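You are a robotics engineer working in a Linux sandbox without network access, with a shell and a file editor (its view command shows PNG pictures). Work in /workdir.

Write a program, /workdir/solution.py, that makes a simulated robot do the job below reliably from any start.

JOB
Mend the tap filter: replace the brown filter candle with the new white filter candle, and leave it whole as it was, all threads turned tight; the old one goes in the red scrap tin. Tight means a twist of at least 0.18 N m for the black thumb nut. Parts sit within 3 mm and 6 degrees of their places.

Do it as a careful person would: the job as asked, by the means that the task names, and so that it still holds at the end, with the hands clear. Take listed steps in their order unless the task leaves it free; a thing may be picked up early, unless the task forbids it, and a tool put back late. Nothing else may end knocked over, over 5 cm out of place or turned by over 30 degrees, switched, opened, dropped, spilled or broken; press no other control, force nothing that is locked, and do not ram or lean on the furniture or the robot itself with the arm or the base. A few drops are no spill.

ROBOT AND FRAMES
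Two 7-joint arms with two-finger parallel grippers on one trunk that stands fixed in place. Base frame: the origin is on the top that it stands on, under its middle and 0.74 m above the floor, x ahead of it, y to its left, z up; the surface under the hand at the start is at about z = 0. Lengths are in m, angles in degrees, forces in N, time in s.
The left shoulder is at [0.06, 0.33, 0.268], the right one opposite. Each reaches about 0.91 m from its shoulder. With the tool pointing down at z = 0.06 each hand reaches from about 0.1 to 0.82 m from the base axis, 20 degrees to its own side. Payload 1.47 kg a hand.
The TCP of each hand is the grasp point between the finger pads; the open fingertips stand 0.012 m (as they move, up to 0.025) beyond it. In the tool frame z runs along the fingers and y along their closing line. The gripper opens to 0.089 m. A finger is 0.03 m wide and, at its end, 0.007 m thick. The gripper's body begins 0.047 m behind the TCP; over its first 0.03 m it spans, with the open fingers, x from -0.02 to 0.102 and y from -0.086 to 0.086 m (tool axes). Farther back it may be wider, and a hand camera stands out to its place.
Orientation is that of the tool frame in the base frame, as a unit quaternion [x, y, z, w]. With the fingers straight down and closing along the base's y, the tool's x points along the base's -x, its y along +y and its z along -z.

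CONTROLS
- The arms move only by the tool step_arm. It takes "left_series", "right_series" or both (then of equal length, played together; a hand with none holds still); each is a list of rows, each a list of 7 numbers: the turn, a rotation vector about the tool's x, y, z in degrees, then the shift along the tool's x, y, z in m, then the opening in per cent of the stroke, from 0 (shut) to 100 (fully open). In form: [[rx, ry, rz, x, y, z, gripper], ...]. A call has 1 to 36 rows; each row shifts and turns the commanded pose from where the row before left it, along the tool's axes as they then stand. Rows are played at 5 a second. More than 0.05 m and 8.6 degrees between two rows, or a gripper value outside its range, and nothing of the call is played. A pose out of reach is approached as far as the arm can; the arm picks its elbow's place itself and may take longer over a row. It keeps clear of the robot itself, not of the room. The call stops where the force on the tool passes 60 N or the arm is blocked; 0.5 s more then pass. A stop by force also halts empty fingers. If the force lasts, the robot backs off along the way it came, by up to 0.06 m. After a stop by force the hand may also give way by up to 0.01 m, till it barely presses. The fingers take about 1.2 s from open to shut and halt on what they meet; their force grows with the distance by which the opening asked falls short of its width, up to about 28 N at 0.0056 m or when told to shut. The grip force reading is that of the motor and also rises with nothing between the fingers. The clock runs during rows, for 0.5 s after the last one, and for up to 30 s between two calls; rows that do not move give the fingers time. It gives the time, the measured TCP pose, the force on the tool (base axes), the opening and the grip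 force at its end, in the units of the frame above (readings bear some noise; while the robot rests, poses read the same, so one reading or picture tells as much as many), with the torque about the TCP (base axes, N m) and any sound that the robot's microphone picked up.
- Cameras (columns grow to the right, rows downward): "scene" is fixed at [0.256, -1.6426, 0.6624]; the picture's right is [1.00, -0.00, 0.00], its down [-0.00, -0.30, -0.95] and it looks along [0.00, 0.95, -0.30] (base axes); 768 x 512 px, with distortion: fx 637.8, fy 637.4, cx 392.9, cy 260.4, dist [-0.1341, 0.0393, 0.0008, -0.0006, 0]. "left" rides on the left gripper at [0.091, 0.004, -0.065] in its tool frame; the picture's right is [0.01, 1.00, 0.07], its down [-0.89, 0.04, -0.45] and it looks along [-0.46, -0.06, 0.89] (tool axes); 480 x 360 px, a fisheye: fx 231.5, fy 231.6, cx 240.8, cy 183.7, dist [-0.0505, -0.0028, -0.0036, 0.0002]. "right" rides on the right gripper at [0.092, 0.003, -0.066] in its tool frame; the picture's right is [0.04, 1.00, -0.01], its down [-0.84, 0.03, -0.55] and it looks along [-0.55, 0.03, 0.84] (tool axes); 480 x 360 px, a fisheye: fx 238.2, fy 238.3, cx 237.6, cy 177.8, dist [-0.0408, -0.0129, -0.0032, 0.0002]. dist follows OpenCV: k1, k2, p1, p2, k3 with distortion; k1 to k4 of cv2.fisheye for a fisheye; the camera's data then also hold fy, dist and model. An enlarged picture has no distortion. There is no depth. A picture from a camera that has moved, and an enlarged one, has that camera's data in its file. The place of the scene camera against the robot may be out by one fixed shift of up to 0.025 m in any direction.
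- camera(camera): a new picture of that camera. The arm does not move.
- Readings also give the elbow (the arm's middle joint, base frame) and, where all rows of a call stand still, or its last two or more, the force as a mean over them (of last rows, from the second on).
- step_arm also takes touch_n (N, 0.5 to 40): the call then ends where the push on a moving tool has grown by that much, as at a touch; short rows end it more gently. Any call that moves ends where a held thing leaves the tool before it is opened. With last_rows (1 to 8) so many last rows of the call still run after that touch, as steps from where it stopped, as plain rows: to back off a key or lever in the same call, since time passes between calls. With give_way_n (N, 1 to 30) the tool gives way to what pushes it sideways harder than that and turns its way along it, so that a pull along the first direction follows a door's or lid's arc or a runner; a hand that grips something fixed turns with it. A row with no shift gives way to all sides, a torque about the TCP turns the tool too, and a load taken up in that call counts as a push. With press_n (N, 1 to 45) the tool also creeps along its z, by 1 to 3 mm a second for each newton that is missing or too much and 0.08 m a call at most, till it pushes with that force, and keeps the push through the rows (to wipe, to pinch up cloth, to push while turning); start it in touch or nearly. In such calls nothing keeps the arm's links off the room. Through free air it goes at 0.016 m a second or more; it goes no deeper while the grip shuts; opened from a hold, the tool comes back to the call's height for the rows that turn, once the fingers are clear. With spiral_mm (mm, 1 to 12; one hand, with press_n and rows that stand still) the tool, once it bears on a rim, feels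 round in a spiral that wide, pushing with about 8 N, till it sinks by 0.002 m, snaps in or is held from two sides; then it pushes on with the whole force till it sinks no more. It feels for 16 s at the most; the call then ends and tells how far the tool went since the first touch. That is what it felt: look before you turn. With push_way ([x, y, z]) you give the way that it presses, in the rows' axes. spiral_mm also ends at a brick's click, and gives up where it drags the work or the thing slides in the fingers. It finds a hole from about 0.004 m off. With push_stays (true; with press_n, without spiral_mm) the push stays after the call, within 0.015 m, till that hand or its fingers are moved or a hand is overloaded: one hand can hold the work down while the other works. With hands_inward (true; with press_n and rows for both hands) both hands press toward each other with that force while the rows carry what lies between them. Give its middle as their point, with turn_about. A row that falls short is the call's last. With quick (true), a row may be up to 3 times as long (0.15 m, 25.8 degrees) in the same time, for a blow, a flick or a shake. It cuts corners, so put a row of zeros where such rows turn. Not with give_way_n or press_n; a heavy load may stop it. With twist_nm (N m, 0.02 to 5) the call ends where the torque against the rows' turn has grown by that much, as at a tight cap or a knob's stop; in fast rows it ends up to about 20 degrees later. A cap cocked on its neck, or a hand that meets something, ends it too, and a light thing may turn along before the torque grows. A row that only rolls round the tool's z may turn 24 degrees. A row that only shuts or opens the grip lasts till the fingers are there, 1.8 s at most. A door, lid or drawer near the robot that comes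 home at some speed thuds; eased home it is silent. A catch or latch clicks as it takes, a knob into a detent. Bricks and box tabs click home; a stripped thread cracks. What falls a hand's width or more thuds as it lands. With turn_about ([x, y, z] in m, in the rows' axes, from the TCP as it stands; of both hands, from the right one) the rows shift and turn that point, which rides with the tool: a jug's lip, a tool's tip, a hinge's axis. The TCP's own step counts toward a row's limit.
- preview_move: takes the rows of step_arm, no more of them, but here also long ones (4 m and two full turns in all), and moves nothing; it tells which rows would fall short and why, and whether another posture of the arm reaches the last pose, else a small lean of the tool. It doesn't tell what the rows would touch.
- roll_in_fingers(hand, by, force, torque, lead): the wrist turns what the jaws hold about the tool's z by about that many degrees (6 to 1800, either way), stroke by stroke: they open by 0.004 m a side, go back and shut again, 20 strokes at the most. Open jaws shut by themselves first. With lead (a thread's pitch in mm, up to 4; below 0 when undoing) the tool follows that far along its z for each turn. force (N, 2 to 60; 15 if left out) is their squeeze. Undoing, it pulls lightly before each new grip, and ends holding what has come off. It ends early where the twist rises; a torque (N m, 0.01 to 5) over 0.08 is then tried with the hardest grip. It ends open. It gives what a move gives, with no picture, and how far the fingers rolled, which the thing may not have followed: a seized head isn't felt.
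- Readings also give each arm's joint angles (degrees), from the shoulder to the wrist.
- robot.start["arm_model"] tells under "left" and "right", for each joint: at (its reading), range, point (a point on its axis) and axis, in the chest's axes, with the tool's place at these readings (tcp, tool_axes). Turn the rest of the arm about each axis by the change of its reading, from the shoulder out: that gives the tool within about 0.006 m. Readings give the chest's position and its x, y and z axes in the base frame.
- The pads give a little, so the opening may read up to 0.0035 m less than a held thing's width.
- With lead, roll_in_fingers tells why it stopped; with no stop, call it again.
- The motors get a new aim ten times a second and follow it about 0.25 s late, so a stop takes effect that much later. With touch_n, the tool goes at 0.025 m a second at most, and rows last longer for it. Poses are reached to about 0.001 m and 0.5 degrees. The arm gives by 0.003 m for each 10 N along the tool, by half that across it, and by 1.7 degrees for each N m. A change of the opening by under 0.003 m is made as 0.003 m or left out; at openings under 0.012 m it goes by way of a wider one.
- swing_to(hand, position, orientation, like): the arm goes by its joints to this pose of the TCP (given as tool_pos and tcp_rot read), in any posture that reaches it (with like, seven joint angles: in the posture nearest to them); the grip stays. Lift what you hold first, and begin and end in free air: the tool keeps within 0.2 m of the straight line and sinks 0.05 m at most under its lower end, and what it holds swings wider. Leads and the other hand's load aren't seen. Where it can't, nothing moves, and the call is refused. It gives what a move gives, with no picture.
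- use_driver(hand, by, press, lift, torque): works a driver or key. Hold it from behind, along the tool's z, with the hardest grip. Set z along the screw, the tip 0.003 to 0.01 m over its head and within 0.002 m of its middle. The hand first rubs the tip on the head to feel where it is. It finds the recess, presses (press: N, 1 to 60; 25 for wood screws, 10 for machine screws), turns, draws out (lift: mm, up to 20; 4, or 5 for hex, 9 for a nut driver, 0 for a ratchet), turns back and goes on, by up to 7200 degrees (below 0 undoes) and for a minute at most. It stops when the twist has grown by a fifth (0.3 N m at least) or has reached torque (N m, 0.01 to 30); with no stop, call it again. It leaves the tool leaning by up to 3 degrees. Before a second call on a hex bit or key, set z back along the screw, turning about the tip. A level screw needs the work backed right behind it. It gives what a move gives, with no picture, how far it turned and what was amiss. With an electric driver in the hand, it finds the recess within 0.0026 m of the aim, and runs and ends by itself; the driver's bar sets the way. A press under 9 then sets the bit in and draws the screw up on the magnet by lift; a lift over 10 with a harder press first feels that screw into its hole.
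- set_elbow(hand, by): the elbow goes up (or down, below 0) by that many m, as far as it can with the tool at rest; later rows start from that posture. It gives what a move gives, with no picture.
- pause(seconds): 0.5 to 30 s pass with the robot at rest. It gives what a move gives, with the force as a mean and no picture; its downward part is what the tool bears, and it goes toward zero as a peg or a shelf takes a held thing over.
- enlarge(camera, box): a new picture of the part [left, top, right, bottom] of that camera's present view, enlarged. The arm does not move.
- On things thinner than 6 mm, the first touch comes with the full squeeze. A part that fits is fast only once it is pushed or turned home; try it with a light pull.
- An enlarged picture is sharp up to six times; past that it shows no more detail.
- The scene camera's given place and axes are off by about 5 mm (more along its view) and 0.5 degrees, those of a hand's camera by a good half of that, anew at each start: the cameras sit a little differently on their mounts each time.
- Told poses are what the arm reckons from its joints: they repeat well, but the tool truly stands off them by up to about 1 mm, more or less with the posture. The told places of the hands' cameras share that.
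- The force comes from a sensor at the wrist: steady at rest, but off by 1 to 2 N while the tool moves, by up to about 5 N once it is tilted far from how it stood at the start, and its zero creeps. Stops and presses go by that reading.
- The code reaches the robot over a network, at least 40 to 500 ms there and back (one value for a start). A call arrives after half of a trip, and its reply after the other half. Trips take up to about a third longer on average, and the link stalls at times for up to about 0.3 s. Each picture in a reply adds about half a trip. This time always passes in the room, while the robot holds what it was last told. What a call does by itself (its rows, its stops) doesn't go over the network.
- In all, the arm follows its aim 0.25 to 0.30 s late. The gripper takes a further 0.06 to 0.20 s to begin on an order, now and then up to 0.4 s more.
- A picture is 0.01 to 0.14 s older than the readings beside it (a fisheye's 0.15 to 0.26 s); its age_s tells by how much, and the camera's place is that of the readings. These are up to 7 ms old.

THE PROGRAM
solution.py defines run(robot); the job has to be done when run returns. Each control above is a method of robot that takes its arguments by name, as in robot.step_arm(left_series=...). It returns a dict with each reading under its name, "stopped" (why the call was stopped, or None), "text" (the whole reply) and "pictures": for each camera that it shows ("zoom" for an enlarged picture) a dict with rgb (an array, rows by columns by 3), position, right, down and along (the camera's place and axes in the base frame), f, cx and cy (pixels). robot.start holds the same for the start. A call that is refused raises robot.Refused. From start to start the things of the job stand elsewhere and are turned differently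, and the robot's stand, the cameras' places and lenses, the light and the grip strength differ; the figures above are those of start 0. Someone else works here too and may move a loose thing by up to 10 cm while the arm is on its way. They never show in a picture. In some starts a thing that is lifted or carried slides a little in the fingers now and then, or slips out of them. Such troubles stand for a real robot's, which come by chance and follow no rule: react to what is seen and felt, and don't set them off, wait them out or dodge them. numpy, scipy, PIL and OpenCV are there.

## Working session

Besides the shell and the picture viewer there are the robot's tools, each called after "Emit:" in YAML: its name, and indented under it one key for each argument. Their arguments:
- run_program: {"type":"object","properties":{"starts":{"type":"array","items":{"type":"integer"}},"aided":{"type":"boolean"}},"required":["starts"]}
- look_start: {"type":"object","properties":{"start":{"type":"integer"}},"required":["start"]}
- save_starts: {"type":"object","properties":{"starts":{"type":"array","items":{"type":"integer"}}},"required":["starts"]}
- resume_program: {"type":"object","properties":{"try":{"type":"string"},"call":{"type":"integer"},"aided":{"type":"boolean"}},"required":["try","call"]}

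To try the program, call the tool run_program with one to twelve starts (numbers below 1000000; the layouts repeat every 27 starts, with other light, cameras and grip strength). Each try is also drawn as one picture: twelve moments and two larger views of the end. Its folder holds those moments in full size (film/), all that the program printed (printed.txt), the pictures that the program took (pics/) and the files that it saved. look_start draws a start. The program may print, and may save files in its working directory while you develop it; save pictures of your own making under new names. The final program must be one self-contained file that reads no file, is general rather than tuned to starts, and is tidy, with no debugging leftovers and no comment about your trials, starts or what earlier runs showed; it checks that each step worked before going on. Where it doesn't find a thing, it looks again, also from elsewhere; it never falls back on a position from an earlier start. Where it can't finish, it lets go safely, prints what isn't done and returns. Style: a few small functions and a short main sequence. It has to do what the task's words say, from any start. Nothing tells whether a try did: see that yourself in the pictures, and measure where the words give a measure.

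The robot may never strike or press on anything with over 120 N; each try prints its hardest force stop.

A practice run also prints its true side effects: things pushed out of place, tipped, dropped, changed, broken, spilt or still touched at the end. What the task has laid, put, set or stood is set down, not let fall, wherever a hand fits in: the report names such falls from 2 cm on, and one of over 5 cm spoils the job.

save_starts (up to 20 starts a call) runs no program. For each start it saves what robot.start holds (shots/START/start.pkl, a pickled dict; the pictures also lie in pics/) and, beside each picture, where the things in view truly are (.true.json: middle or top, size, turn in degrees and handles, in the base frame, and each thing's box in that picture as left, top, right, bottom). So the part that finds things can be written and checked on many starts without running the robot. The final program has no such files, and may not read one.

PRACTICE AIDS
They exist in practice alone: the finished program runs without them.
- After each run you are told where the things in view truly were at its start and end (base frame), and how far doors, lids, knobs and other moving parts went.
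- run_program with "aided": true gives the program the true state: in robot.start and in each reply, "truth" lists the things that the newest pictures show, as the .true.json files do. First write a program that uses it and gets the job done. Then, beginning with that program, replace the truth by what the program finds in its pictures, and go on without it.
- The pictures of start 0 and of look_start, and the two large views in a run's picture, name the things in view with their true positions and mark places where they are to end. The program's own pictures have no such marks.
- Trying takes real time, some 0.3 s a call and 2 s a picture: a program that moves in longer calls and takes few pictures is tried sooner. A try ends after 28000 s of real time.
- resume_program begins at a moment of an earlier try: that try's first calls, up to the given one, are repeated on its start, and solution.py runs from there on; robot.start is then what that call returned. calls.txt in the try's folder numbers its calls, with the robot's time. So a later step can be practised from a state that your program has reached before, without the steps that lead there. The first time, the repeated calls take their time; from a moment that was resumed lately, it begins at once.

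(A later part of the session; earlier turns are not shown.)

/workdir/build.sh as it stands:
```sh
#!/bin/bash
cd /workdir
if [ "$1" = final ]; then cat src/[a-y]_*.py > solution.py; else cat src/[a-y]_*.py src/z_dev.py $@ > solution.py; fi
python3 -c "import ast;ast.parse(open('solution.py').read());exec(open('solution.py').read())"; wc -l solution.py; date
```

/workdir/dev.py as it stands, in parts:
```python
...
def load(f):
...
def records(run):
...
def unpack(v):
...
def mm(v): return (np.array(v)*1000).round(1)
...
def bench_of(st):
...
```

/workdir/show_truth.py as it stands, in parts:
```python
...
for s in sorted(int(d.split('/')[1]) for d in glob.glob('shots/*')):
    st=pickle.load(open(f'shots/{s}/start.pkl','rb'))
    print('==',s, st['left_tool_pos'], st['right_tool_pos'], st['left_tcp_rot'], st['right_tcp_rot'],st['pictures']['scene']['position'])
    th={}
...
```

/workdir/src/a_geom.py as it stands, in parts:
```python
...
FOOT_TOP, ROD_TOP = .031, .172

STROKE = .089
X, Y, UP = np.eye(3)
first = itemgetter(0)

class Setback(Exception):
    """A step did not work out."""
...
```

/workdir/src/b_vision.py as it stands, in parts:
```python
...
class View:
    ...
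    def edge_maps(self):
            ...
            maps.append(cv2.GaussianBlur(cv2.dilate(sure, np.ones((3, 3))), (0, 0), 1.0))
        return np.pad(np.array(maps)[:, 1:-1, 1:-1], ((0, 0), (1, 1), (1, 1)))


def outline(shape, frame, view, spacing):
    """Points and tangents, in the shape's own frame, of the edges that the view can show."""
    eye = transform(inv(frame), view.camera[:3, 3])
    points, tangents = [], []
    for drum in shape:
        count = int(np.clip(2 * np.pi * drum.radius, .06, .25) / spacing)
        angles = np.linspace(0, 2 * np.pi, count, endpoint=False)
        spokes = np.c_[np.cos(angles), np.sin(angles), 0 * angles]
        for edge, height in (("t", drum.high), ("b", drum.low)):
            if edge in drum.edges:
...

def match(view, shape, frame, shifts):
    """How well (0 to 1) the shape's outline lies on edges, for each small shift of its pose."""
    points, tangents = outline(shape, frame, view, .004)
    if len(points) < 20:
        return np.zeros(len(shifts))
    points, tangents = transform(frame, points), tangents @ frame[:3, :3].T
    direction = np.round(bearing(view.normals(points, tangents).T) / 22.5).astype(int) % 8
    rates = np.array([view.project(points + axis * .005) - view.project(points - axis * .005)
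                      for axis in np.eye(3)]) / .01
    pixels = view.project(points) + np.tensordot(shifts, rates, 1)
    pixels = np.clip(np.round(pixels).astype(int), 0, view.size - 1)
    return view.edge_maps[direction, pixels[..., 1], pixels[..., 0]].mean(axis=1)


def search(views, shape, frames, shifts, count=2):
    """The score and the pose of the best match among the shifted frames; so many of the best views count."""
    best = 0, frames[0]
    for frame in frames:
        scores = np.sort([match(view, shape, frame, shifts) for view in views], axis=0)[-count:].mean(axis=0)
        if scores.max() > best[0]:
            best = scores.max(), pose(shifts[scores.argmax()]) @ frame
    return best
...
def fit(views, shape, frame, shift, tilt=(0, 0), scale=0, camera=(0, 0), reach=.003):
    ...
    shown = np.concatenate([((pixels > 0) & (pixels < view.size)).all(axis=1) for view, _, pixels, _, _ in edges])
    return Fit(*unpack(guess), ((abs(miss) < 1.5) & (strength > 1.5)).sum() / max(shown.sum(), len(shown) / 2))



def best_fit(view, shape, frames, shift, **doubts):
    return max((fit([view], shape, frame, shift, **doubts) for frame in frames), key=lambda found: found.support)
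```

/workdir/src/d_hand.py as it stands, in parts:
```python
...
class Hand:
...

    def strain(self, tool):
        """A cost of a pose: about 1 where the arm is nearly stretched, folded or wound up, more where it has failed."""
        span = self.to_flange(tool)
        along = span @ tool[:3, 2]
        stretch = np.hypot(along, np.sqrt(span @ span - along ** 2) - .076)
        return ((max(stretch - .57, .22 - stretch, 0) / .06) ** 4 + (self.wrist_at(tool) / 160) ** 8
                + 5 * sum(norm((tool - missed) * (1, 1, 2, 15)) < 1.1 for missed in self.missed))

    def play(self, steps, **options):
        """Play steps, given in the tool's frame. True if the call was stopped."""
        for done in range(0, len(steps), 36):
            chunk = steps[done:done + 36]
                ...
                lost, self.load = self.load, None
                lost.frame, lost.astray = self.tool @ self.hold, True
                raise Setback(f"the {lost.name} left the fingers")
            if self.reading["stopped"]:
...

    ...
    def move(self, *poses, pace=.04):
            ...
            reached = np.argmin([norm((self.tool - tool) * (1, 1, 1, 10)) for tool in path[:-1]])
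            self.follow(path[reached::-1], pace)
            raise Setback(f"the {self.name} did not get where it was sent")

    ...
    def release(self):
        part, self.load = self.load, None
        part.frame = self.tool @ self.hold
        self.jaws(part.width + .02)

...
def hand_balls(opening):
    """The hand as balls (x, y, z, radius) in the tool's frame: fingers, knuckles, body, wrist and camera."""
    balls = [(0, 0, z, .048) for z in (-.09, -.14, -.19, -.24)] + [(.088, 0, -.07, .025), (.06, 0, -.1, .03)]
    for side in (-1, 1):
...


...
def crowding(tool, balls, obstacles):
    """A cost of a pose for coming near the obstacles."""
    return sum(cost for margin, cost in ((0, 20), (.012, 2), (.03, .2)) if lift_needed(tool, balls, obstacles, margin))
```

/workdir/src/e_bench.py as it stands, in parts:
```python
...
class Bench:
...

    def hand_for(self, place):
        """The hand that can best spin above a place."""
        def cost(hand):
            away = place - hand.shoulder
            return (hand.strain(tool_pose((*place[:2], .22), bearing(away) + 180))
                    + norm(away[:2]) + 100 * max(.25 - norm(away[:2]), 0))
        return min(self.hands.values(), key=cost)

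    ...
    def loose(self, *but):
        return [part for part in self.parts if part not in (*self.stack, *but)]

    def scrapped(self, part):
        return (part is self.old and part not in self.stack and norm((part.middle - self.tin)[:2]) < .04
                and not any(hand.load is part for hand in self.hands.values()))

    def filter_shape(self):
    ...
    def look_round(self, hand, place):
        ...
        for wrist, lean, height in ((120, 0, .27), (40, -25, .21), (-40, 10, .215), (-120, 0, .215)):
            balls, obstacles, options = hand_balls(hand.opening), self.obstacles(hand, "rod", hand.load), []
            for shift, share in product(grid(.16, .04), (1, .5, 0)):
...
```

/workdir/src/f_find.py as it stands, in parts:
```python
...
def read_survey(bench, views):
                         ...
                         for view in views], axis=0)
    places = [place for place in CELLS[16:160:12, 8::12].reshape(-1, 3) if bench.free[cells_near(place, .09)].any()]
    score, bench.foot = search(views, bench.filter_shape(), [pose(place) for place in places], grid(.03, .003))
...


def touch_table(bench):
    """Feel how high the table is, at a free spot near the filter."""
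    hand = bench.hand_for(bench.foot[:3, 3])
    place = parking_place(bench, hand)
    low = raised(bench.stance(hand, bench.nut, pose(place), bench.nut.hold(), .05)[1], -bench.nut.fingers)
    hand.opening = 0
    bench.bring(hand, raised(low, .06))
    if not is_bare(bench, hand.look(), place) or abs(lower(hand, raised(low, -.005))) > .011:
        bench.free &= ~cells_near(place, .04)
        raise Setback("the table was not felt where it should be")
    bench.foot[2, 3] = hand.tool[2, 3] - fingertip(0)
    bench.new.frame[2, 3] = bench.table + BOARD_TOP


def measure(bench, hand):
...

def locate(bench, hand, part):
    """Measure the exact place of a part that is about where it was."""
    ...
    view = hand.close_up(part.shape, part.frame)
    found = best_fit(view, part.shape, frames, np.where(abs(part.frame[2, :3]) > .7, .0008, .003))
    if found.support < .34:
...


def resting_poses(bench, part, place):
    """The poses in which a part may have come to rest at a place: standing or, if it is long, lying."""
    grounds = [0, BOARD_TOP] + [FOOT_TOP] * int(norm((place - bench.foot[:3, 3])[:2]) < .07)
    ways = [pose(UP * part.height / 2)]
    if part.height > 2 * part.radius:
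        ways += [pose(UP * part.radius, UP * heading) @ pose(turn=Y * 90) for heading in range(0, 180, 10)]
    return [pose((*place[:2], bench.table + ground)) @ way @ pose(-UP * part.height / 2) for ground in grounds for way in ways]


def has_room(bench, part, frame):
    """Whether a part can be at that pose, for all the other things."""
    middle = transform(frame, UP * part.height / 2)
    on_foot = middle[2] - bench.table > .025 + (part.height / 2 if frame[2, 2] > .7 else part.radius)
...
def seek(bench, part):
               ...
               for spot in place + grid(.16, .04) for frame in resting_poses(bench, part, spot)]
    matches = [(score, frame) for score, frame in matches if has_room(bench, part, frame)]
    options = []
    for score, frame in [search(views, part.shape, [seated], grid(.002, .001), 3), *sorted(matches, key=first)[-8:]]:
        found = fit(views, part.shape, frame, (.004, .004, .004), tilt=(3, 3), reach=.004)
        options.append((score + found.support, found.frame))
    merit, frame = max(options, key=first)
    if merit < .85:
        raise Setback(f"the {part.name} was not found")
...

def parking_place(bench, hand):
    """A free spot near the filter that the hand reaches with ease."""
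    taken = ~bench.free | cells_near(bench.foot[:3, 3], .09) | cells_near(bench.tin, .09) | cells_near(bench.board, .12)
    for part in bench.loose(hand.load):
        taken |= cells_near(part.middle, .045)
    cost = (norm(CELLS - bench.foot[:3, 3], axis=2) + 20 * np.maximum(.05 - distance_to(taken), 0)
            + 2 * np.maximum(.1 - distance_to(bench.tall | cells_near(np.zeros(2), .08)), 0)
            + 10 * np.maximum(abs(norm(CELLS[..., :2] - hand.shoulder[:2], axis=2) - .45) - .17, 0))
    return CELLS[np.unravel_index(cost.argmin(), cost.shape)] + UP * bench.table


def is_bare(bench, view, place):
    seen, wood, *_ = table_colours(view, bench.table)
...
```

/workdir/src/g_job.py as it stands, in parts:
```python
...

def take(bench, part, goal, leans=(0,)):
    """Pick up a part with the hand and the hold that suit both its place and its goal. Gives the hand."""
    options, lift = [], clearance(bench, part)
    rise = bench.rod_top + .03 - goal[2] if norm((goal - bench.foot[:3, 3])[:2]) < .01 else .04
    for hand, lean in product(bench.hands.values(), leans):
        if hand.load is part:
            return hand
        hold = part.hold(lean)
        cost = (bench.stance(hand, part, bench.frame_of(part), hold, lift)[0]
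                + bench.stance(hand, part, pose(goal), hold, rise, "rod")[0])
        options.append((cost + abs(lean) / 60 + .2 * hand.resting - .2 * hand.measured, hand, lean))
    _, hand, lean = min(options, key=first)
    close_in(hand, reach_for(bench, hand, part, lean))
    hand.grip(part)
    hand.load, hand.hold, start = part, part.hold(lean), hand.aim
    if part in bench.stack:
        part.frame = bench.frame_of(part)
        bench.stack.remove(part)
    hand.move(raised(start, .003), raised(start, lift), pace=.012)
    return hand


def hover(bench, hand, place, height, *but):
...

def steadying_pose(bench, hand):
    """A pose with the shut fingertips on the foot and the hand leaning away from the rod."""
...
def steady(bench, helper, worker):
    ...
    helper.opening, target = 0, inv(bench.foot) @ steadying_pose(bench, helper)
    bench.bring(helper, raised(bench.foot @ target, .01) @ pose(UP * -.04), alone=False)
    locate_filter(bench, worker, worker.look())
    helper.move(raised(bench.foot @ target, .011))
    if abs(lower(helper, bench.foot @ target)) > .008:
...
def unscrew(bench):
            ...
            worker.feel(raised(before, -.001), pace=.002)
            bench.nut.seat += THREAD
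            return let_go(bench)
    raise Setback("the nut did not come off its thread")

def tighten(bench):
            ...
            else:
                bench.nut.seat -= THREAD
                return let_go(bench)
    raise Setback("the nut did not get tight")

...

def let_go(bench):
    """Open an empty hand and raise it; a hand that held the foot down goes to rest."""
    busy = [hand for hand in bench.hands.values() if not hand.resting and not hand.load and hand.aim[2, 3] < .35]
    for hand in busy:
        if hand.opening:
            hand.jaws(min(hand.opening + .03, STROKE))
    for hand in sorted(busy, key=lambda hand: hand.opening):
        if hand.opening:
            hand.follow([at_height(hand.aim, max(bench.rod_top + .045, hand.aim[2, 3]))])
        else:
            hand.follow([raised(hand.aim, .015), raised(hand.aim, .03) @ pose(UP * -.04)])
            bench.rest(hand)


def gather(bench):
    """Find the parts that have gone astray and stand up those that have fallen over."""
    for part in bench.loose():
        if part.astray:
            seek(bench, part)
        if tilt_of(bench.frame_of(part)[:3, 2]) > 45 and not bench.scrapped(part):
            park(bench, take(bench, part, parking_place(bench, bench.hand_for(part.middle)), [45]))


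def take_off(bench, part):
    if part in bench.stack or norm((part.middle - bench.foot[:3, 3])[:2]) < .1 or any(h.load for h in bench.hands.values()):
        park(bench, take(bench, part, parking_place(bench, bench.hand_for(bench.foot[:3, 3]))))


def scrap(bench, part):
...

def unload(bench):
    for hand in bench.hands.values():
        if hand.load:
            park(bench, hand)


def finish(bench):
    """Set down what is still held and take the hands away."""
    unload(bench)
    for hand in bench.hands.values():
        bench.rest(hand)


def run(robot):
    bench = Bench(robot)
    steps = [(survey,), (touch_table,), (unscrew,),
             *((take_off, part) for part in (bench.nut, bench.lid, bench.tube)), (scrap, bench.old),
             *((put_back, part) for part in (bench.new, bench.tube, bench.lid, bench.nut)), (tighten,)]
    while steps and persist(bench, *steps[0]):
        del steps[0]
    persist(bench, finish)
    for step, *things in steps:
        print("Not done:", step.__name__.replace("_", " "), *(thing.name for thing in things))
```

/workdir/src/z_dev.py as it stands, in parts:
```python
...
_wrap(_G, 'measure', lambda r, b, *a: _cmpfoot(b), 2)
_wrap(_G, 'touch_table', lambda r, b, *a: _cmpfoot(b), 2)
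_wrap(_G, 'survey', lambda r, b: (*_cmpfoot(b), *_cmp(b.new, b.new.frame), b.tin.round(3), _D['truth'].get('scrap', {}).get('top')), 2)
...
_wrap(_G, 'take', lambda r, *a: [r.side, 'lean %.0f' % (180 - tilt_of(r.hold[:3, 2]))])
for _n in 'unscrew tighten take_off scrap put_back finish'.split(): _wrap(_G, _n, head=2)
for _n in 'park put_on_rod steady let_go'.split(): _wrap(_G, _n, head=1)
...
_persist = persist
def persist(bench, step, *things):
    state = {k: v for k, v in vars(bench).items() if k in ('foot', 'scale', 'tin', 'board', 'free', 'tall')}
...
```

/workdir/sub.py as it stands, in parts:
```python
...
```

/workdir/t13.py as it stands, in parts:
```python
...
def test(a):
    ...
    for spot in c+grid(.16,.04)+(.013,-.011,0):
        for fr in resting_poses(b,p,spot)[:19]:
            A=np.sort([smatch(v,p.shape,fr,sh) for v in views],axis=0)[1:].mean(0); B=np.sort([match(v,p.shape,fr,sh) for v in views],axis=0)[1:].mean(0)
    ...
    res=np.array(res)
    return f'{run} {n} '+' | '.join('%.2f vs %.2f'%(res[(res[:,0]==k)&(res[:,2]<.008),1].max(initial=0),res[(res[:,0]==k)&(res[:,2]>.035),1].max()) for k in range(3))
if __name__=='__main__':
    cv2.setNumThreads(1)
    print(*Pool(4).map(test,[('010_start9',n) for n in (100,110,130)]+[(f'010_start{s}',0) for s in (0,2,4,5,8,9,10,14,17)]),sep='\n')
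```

```bash
cd /workdir && sed -n 203,216p runs/010_start3/log.txt | grep -v search# | sed -E 's/ F \[[^]]*\]//; s/EXTRA.*approached as far as the arm can://' | cut -c1-220; cp -r src src_010
cat > e1.py <<'E'
from sub import *
A,B,C,D,E_,F,G=['src/'+n+'.py' for n in 'a_geom b_vision c_table d_hand e_bench f_find g_job'.split()]
sub(B,'''        return np.pad(np.array(maps)[:, 1:-1, 1:-1], ((0, 0), (1, 1), (1, 1)))
''','''        return np.pad(np.array(maps)[:, 1:-1, 1:-1], ((0, 0), (1, 1), (1, 1)))

    @cached_property
    def shading(self):
        """Which way and how surely the picture gets brighter at each pixel; zero near bold edges."""
        tone = np.log(cv2.GaussianBlur(self.picture["rgb"].astype(np.float32), (0, 0), 1.5) + 8)
        slopes = np.stack(np.gradient(tone, axis=(1, 0)), axis=2)
        grey = slopes.mean(axis=3)
        bold = np.maximum(norm(slopes - grey[..., None], axis=(2, 3)) / .03, norm(grey, axis=2) / .14)
        faint = ndimage.maximum_filter(bold, 7, mode="constant", cval=1) < 1
        return grey * (faint / np.hypot(norm(grey, axis=2), .02))[..., None]
''')
redef(B,'match','''
def match(view, shape, frame, shifts):
    """How well (0 to 1) the shape's outline lies on edges, for each small shift of its pose.

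    A clear shape has faint edges; it also scores for being darker than what is round it.
    """
    points, tangents = outline(shape, frame, view, .004)
    if len(points) < 20:
        return np.zeros(len(shifts))
    points, tangents = transform(frame, points), tangents @ frame[:3, :3].T
    pixels, normals = view.project(points), view.normals(points, tangents)
    rates = [(view.project(points + axis * .005) - view.project(points - axis * .005)) / .01 for axis in np.eye(3)]
    columns, rows = np.clip(np.round(pixels + np.tensordot(shifts, rates, 1)).astype(int), 0, view.size - 1).T
    directions = np.round(bearing(normals.T) / 22.5).astype(int) % 8
    score = view.edge_maps[directions[:, None], rows, columns].mean(axis=0)
    if not any(drum.solid for drum in shape):
        outward = normals * np.sign(((pixels - pixels.mean(axis=0)) * normals).sum(axis=1, keepdims=True))
        rim = (outward @ pixels.T).max(axis=1) < (outward * pixels).sum(axis=1) + 1.5
        score += np.einsum("psj,pj->s", view.shading[rows[rim], columns[rim]], outward[rim]) / max(rim.sum(), 20)
    return score
''')
sub(B,"len(shown) / 2))\n\n\n\n","len(shown) / 2))\n\n\n")
sub(A,"STROKE = .089\n","STROKE, CAMERA = .089, np.array([.088, 0, -.07])\n")
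redef(D,'strain','''
    def strain(self, tool):
        """A cost of a pose: about 1 where the arm is nearly stretched, folded, wound up or at the other shoulder."""
        span = self.to_flange(tool)
        along = span @ tool[:3, 2]
        stretch = np.hypot(along, np.sqrt(span @ span - along ** 2) - .076)
        gaps = norm(transform(tool, np.outer((0, 1), CAMERA))[:, :2] - self.shoulder[:2] * (1, -1), axis=1)
        return ((max(stretch - .57, .22 - stretch, 0) / .06) ** 4 + (self.wrist_at(tool) / 160) ** 8
                + sum((np.maximum(.26 - gaps, 0) / .08) ** 4)
                + 5 * sum(norm((tool - missed) * (1, 1, 2, 15)) < 1.1 for missed in self.missed))
''','    ')
sub(D,"self.follow(path[reached::-1], pace)","self.follow(path[max(reached - 1, 0)::-1], pace)")
sub(D,"""                lost.frame, lost.astray = self.tool @ self.hold, True
""","""                lost.frame = self.tool @ self.hold
""")
sub(D,"""        part.frame = self.tool @ self.hold
        self.jaws""","""        part.frame, part.astray = self.tool @ self.hold, False
        self.jaws""")
sub(D,"[(.088, 0, -.07, .025),","[(*CAMERA, .025),")
sub(D,"initial=0)\n\n\n\n","initial=0)\n\n\n")
redef(E_,'hand_for','''
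    def hand_for(self, place):
        return min(self.hands.values(), key=lambda hand: norm(place - hand.shoulder))

    def holder(self, part):
        return next((hand for hand in self.hands.values() if hand.load is part), None)
''','    ')
redef(E_,'scrapped','''
    def scrapped(self, part):
        return part is self.old and part in self.loose() and norm((part.middle - self.tin)[:2]) < .04
''','    ')
sub(E_,"if part not in (*self.stack, *but)]","if part not in (*self.stack, *but) and not self.holder(part)]")
redef(E_,'travel','''
    def route(self, hand, target):
        """Poses on the way to the target that keep a berth round the other hand, the mast and the shoulders."""
        start, other = hand.aim, self.other(hand)
        turn = (hand.wrist_at(target) - hand.wrist
                + wrapped(bearing(hand.to_flange(target)) - bearing(hand.to_flange(start))))
        turn += wrapped(heading_of(target) - heading_of(start) - turn)
        lean, shift = turn_of(inv(pose(turn=UP * turn) @ start) @ target), (target - start)[:3, 3]
        shares = np.linspace(0, 1, int(max(norm(shift) / .025, np.hypot(turn, norm(lean)) / 8)) + 2)
        path = np.array([pose(start[:3, 3] + shift * share, UP * turn * share) @ pose(turn=turn_of(start))
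                         @ pose(turn=lean * share) for share in shares])
        for point, centre, berth in ((ORIGIN, other.aim[:3, 3], .25), (ORIGIN, ORIGIN, .18),
                                     (ORIGIN, hand.shoulder, .26), (ORIGIN, other.shoulder, .26),
                                     (CAMERA, other.shoulder, .24)):
            away = (path @ (*point, 1))[:, :2] - centre[:2]
            gaps = norm(away, axis=1)
            wanted = np.interp(shares, (0, 1), gaps[[0, -1]]) + .2 * norm(shift) * np.sin(np.pi * shares)
            path[:, :2, 3] += away * np.maximum(np.minimum(wanted, berth) / gaps - 1, 0)[:, None]
        return path

    def travel(self, hand, target):
        """Go to the target, rising over whatever is in the way of the hand or its load."""
        balls, path = hand_balls(hand.opening), self.route(hand, target)
        if hand.load:
            sag = hand.load.radius * max(np.hypot(*(tool @ hand.hold)[:2, 2]) for tool in path)
            ends = transform(hand.hold, np.outer([hand.load.radius - sag, hand.load.height], UP))
            balls = np.vstack([balls, np.c_[ends, [hand.load.radius] * 2]])
        obstacles = np.array([(0, 0, self.table, 2), *(post for post in self.obstacles(hand) if post[2] < .5)])
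        lifts = ndimage.maximum_filter1d([lift_needed(tool, balls, obstacles, .015) for tool in path], 3)
        hand.move(*map(raised, path, lifts), target, pace=.03 if hand.load else .048)
''','    ')
sub(A,"X, Y, UP = np.eye(3)\n","ORIGIN, X, Y, UP = np.eye(4)[:, 1:]\n")
sub(D,"((0, 20), (.012, 2), (.03, .2))","((0, 20), (.015, 2), (.03, .2))")
sub(E_,'self.obstacles(hand, "rod", hand.load), []','self.obstacles(hand, "rod"), []')
redef(F,'touch_table','''
def touch_table(bench):
    """Feel how high the table is, at a free spot near the filter."""
    hand, spot = bench.hand_for(bench.foot[:3, 3]), Part("bare spot", [], 0, 0, 0)
    place = parking_place(bench, hand)
    low = bench.stance(hand, spot, pose(place), spot.hold(), .05)[1]
    hand.opening = 0
    bench.bring(hand, raised(low, .06))
    if not is_bare(bench, hand.look(), place) or abs(lower(hand, raised(low, -.005))) > .011:
        bench.free &= ~cells_near(place, .04)
        raise Setback("the table was not felt where it should be")
    bench.foot[2, 3] = hand.tool[2, 3] - fingertip(0)
    bench.new.frame[2, 3] = bench.table + BOARD_TOP
''')
sub(F,"np.where(abs(part.frame[2, :3]) > .7, .0008, .003))","level_doubt(part.frame))")
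sub(F,"def locate(bench, hand, part):",'''def level_doubt(frame):
    """How far, along its own axes, a part that rests on a known ground may be off."""
    return np.where(abs(frame[2, :3]) > .7, .0008, .003)


def locate(bench, hand, part):''')
redef(F,'resting_poses','''
def resting_poses(bench, part, place):
    """The poses in which a part may have come to rest at a place: standing or, if it is long, lying."""
    grounds = [0] + [height for height, middle, radius in (
        (BOARD_TOP, bench.board, .14), (TIN_FLOOR, bench.tin, .08), (FOOT_TOP, bench.foot[:3, 3], .07))
        if norm((place - middle)[:2]) < radius]
    ways = [pose(UP * part.height / 2)]
    if part.height > 2 * part.radius:
        ways += [pose(UP * part.radius, UP * heading) @ pose(turn=Y * 90) for heading in range(0, 180, 10)]
    return [pose((*place[:2], bench.table + ground)) @ way @ pose(-UP * part.height / 2)
            for ground, way in product(grounds, ways)]
''')
sub(F,"fit(views, part.shape, frame, (.004, .004, .004), tilt=(3, 3), reach=.004)","fit(views, part.shape, frame, level_doubt(frame), tilt=(3, 3), reach=.004)")
sub(F,"merit < .85","merit < 1.05")
redef(F,'parking_place','''
def parking_place(bench, hand):
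    """A free spot near the filter that the hand reaches with ease."""
    taken = ~bench.free | cells_near(bench.foot[:3, 3], .09) | cells_near(bench.tin, .09) | cells_near(bench.board, .12)
    for part in bench.loose():
        taken |= cells_near(part.middle, .045)
    cost = (cells_from(bench.foot[:3, 3]) + 20 * np.maximum(.05 - distance_to(taken), 0)
            + 2 * np.maximum(.1 - distance_to(bench.tall | cells_near(ORIGIN, .08)), 0)
            + 10 * np.maximum(abs(cells_from(hand.shoulder) - .45) - .17, 0)
            + 10 * np.maximum(.28 - cells_from(bench.other(hand).shoulder), 0))
    return CELLS[np.unravel_index(cost.argmin(), cost.shape)] + UP * bench.table
''')
redef(C,'cells_near','''
def cells_from(point):
    return norm(CELLS[..., :2] - point[:2], axis=2)


def cells_near(point, radius):
    return cells_from(point) < radius
''')
redef(G,'take','''
def take(bench, part, goal, leans=(0,)):
    """Pick up a part with the hand and the hold that suit both its place and its goal. Gives the hand."""
    if bench.holder(part):
        return bench.holder(part)
    options, lift = [], clearance(bench, part)
    rise = bench.rod_top + .03 - goal[2] if norm((goal - bench.foot[:3, 3])[:2]) < .01 else .04
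    for hand, lean in product(bench.hands.values(), leans):
        cost = (bench.stance(hand, part, bench.frame_of(part), part.hold(lean), lift)[0]
                + bench.stance(hand, part, pose(goal), part.hold(lean), rise, "rod")[0])
        options.append((cost + abs(lean) / 60 + .2 * hand.resting - .2 * hand.measured, hand, lean))
    _, hand, lean = min(options, key=first)
    grasp = reach_for(bench, hand, part, lean)
    part.frame, part.astray = bench.frame_of(part), True
    close_in(hand, grasp)
    hand.grip(part)
    hand.load, hand.hold = part, part.hold(lean)
    if part in bench.stack:
        bench.stack.remove(part)
    hand.move(raised(hand.aim, .003), raised(hand.aim, lift), pace=.012)
    return hand
''')
redef(G,'steadying_pose','''
def backed(tool):
    return raised(tool, .011) @ pose(UP * -.14)


def steadying_pose(bench, hand):
    """A pose with the shut fingertips on the foot and the hand leaning away from the rod."""
    balls, obstacles = hand_balls(0)[:6], bench.obstacles(hand, "rod")
    home, options = bearing(hand.shoulder - bench.foot[:3, 3]), []
    for aside, roll in product(range(-40, 141, 10), (-90, 90)):
        side = home - hand.sense * aside
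        spot = transform(bench.foot @ pose(turn=UP * side), np.array([.041, 0, FOOT_TOP]) * bench.scale)
        tool = tool_pose(spot + UP * .004, side + 180, 40) @ pose(-UP * fingertip(0), UP * roll)
        cost = sum(hand.strain(each) + crowding(each, balls, obstacles) for each in (tool, backed(tool)))
        options.append((cost + abs(aside - 20) / 200, tool))
    return min(options, key=first)[1]
''')
sub(G,"raised(bench.foot @ target, .01) @ pose(UP * -.04), alone","backed(bench.foot @ target), alone")
sub(G,"helper.move(raised(bench.foot @ target, .011))","helper.move(raised(bench.foot @ target, .011), pace=.012)")
sub(G,"""            bench.nut.seat += THREAD
            return let_go(bench)
""","""            bench.nut.seat = bench.lid.seat + bench.lid.height + THREAD
            return
""")
sub(G,"""                bench.nut.seat -= THREAD
                return let_go(bench)
""","""                return
""")
s=open(G).read(); s=s[:s.index("def let_go")]+'''def let_go(bench):
    """Open the empty hands and take them to rest; one that holds the foot down goes first."""
    busy = [hand for hand in bench.hands.values() if not hand.resting and not hand.load]
    for hand in busy:
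        if hand.opening and hand.aim[2, 3] < bench.rod_top + .04:
            hand.jaws(min(hand.opening + .03, STROKE))
            hand.follow([at_height(hand.aim, bench.rod_top + .045)])
    for hand in sorted(busy, key=lambda hand: hand.opening):
        if hand.aim[2, 3] < .12:
            hand.follow([raised(hand.aim, .011), backed(hand.aim)], .012)
        bench.rest(hand)


def recover(bench, part):
    """Find a part if it has gone astray, and stand it up if it has fallen over."""
    if part in bench.loose() and part.astray:
        seek(bench, part)
    if part in bench.loose() and tilt_of(part.frame[:3, 2]) > 45 and not bench.scrapped(part):
        take(bench, part, parking_place(bench, bench.hand_for(part.middle)), [45])
    if bench.holder(part) and tilt_of(part.frame[:3, 2]) > 45:
        park(bench, bench.holder(part))


def take_off(bench, part):
    park(bench, take(bench, part, parking_place(bench, bench.hand_for(bench.foot[:3, 3]))))


'''+s[s.index("def scrap"):s.index("def persist")]+'''def unload(bench):
    for hand in bench.hands.values():
        if hand.load:
            park(bench, hand)


def lay_down(bench):
    """Lower what could not be parked onto whatever is below it."""
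    for hand in bench.hands.values():
        if hand.load:
            hand.feel(at_height(hand.aim, bench.table))
            hand.release()


def persist(bench, step, *parts):
    """Do a step, starting it anew after a setback. True if it got done."""
    for attempt in range(10):
        try:
            if attempt:
                let_go(bench)
            if attempt and attempt % 3 == 0:
                unload(bench)
            for part in parts:
                recover(bench, part)
            step(bench, *parts)
            return True
        except bench.troubles as trouble:
            print(f"Setback: {trouble}.")
    return False


def run(robot):
    bench = Bench(robot)
    steps = [(survey,), (touch_table,), (unscrew,), (let_go,),
             *((take_off, part) for part in (bench.nut, bench.lid, bench.tube)), (scrap, bench.old),
             *((put_back, part) for part in (bench.new, bench.tube, bench.lid, bench.nut)), (tighten,)]
    while steps and persist(bench, *steps[0]):
        del steps[0]
    for step in (unload, lay_down, let_go):
        persist(bench, step)
    for step, *parts in steps:
        print("Not done:", step.__name__.replace("_", " "), *(part.name for part in parts))
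'''
open(G,'w').write(s)
sub('src/z_dev.py',"put_back finish'","put_back'")
E
python3 e1.py && cat mock.py
```

```text
   c165 t372 r step_ 22 [0.1497, 0.1239, 0.2683] h19 l0.4 Tz 0.0 w 0.0885 j [42, -4, 35, 114, 2, 69, -122] 
  T clear filter tube [0.12, 0.096, 0.086] -> [0.121, 0.097, 0.05] yaw -104.0 tilt 0
   c168 t378 r step_ 13 [0.1503, 0.1239, 0.2087] h-61 l25.3 Tz 0.06 w 0.0885 j [39, -12, 33, 137, 39, 42, -73] 
   c171 t382 r step_ 13 [0.1507, 0.1237, 0.2102] h-88 l13.2 Tz 0.01 w 0.0885 j [31, -12, 45, 133, 17, 44, -26]   row 6 (row 6: the arm would meet the other arm; short by 0.0 m and 8.0 degrees)
   c172 t384 r step_ 6 [0.1505, 0.1244, 0.2083] h-59 l26.1 Tz 0.01 w 0.0885 j [41, -12, 31, 137, 40, 42, -76] 
!! Setback: the right hand did not get where it was sent. c172
# let_go c172 t384
   c173 t385 r step_ 1 [0.1504, 0.1245, 0.2083] h-60 l26.1 Tz 0.02 w 0.0885 j [41, -12, 31, 137, 40, 42, -76] 
   c174 t386 r step_ 1 [0.1503, 0.1243, 0.2141] h-60 l26.1 Tz 0.02 w 0.0885 j [40, -12, 31, 137, 39, 43, -76] 
## take_off clear tube c174 t386
   c175 t392 r step_ 13 [0.15, 0.1253, 0.268] h19 l0.2 Tz 0.0 w 0.0885 j [172, -29, -79, 111, -29, 76, -97] 
   c178 t398 r step_ 13 [0.1499, 0.1249, 0.2086] h-61 l24.8 Tz 0.03 w 0.0885 j [142, -27, -67, 138, -12, 35, -36] 
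   c181 t404 r step_ 13 [0.2297, 0.1256, 0.2128] h-141 l9.8 Tz -0.01 w 0.0885 j [120, 19, -59, 104, 20, 76, 15] 
   c184 t410 r step_ 13 [0.1496, 0.1247, 0.2136] h-221 l0.1 Tz -0.01 w 0.0885 j [140, -1, -61, 120, 0, 60, 120] 
"""dry run of solution.py: catches Python errors only"""
import sys,os,pickle,time
import dev
R=dev.records('008_start1'); sv=[dev.unpack(v) for v in R[0]['views']]
zoom=[dev.unpack(r['views'][0]) for r in R if r['kind']=='fit'][0].picture
start=pickle.load(open('shots/1/start.pkl','rb'))
src=open('solution.py').read(); os.makedirs('/tmp/m',exist_ok=True); os.chdir('/tmp/m'); os.system('rm -f log.txt data.pkl')
exec(compile(src,'/workdir/solution.py','exec'))
class Rob:
    class Refused(Exception): pass
    def __init__(s): s.start=start; s.r={k:v for k,v in start.items() if k!='pictures'}; s.r['text']=''; s.n=0
    def put(s,k,T): s.r[k+'_tool_pos']=T[:3,3].round(4).tolist(); s.r[k+'_tcp_rot']=Rotation.from_matrix(T[:3,:3]).as_quat().tolist()
    def step_arm(s,**kw):
        k='left' if 'left_series' in kw else 'right'; T=pose(s.r[k+'_tool_pos'],Rotation.from_quat(s.r[k+'_tcp_rot']).as_rotvec(degrees=True))
        for r in kw[k+'_series']:
            assert norm(r[3:6])<=.05 and (norm(r[:3])<=8.6 or (norm(r[:2])==0 and abs(r[2])<=24)),r
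            T=T@pose(r[3:6],r[:3])
        names=[f.name for f in __import__('traceback').extract_stack()]
        s.r['stopped']='x'*20 if 'twist_nm' in kw else None
        if 'lower' in names and 'touch_n' in kw and norm(r[3:6])<.0021: T=raised(T,.014); s.r['stopped']='x'*20
        s.put(k,T); s.r[k+'_grip_width']=r[6]*.00089+.011; s.n+=1
        if 'travel' in names and 'hover' in names and s.n%7==0: s.r[k+'_grip_width']=0
        return dict(s.r)
    def swing_to(s,hand,position,orientation,like): s.r[hand+'_tool_pos']=position; s.r[hand+'_tcp_rot']=orientation; s.r[hand+'_joint angles']=like; return dict(s.r)
    def pause(s,seconds): return dict(s.r)
    def camera(s,camera): return dict(s.r,pictures={camera:sv[1].picture})
    def enlarge(s,camera,box): return dict(s.r,pictures={'zoom':zoom})
_rs,_s,_f=read_survey,search,fit
def read_survey(b,v):
    global search
    r=_rs(b,sv)
    def search(v,sh,fr,sf,*a): _s(v,sh,fr[:30],sf,*a); return .9,fr[len(fr)//2+(5 if len(fr)>50 else 0)]
    return r
def fit(v,sh,fr,*a,**k): _f(v,sh,fr,*a,**k); return Fit(fr,1,np.eye(4),.9)
run(Rob())
```

```bash
cd /workdir && ls shots | tr '\n' ' ' && cat > mkfault.py <<'E'
import pickle,sys
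def write(plan):
    keys={tuple(round(x,2) for x in pickle.load(open(f'shots/{s}/start.pkl','rb'))['left_tool_pos']):(s,v) for s,v in plan.items()}
    open('src/zz_fault.py','w').write('_PLAN = %r\n'%keys+'''
_run2, _persist2, _seek2 = run, persist, seek
def run(robot):
    s, _D['faults'] = _PLAN.get(tuple(round(x, 2) for x in robot.start['left_tool_pos']), (0, []))
    _D['rng'] = np.random.default_rng(s + %d); _log('PLAN', _D['faults'])
    class R:
        def __getattr__(self, n): return getattr(robot, n)
        def step_arm(self, **kw):
            k = 'left' if 'left_series' in kw else 'right'; rows = kw[k + '_series']; h = _D['bench'].hands[k]
            tag = h.load and 'drop %%s %%s' %% (_D['step'], h.load.name)
            names = [f.name for f in _tb.extract_stack()]
            if tag in _D['faults'] and 'hover' in names and 'travel' in names and len(rows) > 5:
                _D['faults'].remove(tag); n = int(_D['rng'].integers(2, len(rows) - 2))
                rows = [r[:6] + [min(100, r[6] + 35) if i >= n else r[6]] for i, r in enumerate(rows[:n + 3])]
                rep = dict(robot.step_arm(**{k + '_series': rows})); _log('!! INJECT', tag, rep[k + '_tool_pos'])
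                rep[k + '_grip_width'] = h.opening; rep['stopped'] = 'injected drop........'
                return rep
            return robot.step_arm(**kw)
    _run2(R())
def persist(bench, step, *parts):
    _D['bench'], _D['step'] = bench, step.__name__
    here = ' '.join([step.__name__] + [p.name for p in parts])
    for what in ('foot', 'tin', 'part'):
        if 'move %%s %%s' %% (what, here) in _D['faults']:
            at = {'foot': bench.foot[:3, 3], 'tin': bench.tin, 'part': parts and parts[0].frame is not None and parts[0].frame[:3, 3]}[what]
            ways = [transform(pose(turn=UP * a), X * .09) for a in _D['rng'].uniform(0, 360, 12)]
            way = max(ways, key=lambda w: distance_to(bench.tall | cells_near(ORIGIN, .1) | cells_near(bench.new.middle if what == 'foot' else bench.foot[:3, 3], .05))[cell_of(at + w)])
            at += way; _log('!! INJECT move', what, here, way.round(3))
    return _persist2(bench, step, *parts)
def seek(bench, part):
    look, kept = bench.look_round, []
    bench.look_round = lambda *a: kept.extend(look(*a)) or kept
    place = part.middle
    try: _seek2(bench, part)
    finally:
        del bench.look_round
        if len(kept) == 4:
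            t = _D['truth'][_NAMES[part.name]]
            _log('!! SOUGHT', part.name, '#%%d' %% _dump('seek', views=[_pack(v) for v in kept], part=bench.parts.index(part), place=place), 'true', t['centre'], 'tilt', t['tilt'], 'from place %%.3f foot %%.3f tin %%.3f' %% tuple(norm((np.array(t['centre']) - x)[:2]) for x in (place, bench.foot[:3, 3], bench.tin)))
'''%int(sys.argv[1] if len(sys.argv)>1 else 0))
DROPS=['drop scrap brown candle','drop put_back white candle','drop put_back clear tube','drop put_back lid','drop put_back thumb nut']
MOVES=['move foot unscrew','move tin scrap brown candle','move part put_back white candle','move part put_back clear tube','move foot put_back lid']
if __name__=='__main__':
    write({6:DROPS,13:DROPS,19:DROPS,20:DROPS[1:],22:DROPS[1:],24:DROPS[2:],26:DROPS[2:],9:['drop take_off clear tube','drop take_off lid']+DROPS[3:],8:MOVES,3:MOVES,21:[],14:[]})
E
python3 mkfault.py && ./build.sh src/zz_fault.py && time python3 mock.py | sort | uniq -c; tail -3 /tmp/m/log.txt
```

```text
0 1 10 11 12 13 14 15 16 17 18 19 2 20 21 22 23 24 25 26 3 4 5 6 7 8 9 1315 solution.py
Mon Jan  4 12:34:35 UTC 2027
   c287 t0 r step_ 10 [0.2326, -0.1094, 0.3679] h-268 l0.0 F [0.0, -0.1, 0.0] Tz 0.0 w 0.05449999956 j [52, -30, 0, 110, 0, 95, 7]  EXTRA 
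   c288 t0 r swing 0 [0.27010000000000006, -0.6936306695894643, 0.3679] h-240 l0.0 F [0.0, -0.1, 0.0] Tz 0.0 w 0.05449999956 j [-60, -30, 0, 110, 0, 95, 0]  EXTRA 
END real 14 s cpu 15
real	0m14.610s
user	0m14.339s
sys	0m0.455s
```

```bash
cd /workdir && cat > t14.py <<'E'
from dev import *
R=records('010_start9'); r=[r for r in R if r['n']==100][0]
b=bench_of([x for x in R if x['kind']=='state' and x['n']<100][-1]['state']); views=[unpack(v) for v in r['views']]; b.look_round=lambda *a:views
for p in (b.tube,b.lid,b.nut,b.old):
    keep=p.frame; p.frame=pose((.315,-.168,.2)) if p is b.tube else pose((.05,.06,0))@keep; t=time.time()
    try: seek(b,p); print(p.name,mm(p.middle-r['truth'][NAMES[p.name]]['centre']),tilt_of(p.frame[:3,2]),time.time()-t)
    except Setback as e: print(e)
E
python3 t14.py
```

```text
clear tube [-1.1  0.8 -1.1] 88.33825568249603 25.427266120910645
lid [-0.4  1.6 -0.7] 0.0 1.7373132705688477
thumb nut [ 0.   1.1 -1.1] 0.0 0.9287710189819336
brown candle [-182.1  115.2   31.7] 0.3575922298027207 9.719784259796143
```

```bash
cd /workdir && python3 - <<'E'
from sub import *
F='src/f_find.py'
sub(F,'''    matches = [(score, frame) for score, frame in matches if has_room(bench, part, frame)]
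    options = []
    for score, frame in [search(views, part.shape, [seated], grid(.002, .001), 3), *sorted(matches, key=first)[-8:]]:
''','''    matches = sorted(((score, frame) for score, frame in matches if has_room(bench, part, frame)), key=first)[-8:]
    if all(other.seat != part.seat for other in bench.stack):
        matches.append(search(views, part.shape, [seated], grid(.002, .001), 3))
    options = []
    for score, frame in matches:
''')
E
python3 t14.py | tail -1; ./build.sh src/zz_fault.py
```

```text
brown candle [ 0.8 -0.8 -3.6] 0.0 9.55259108543396
1317 solution.py
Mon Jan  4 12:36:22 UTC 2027
```

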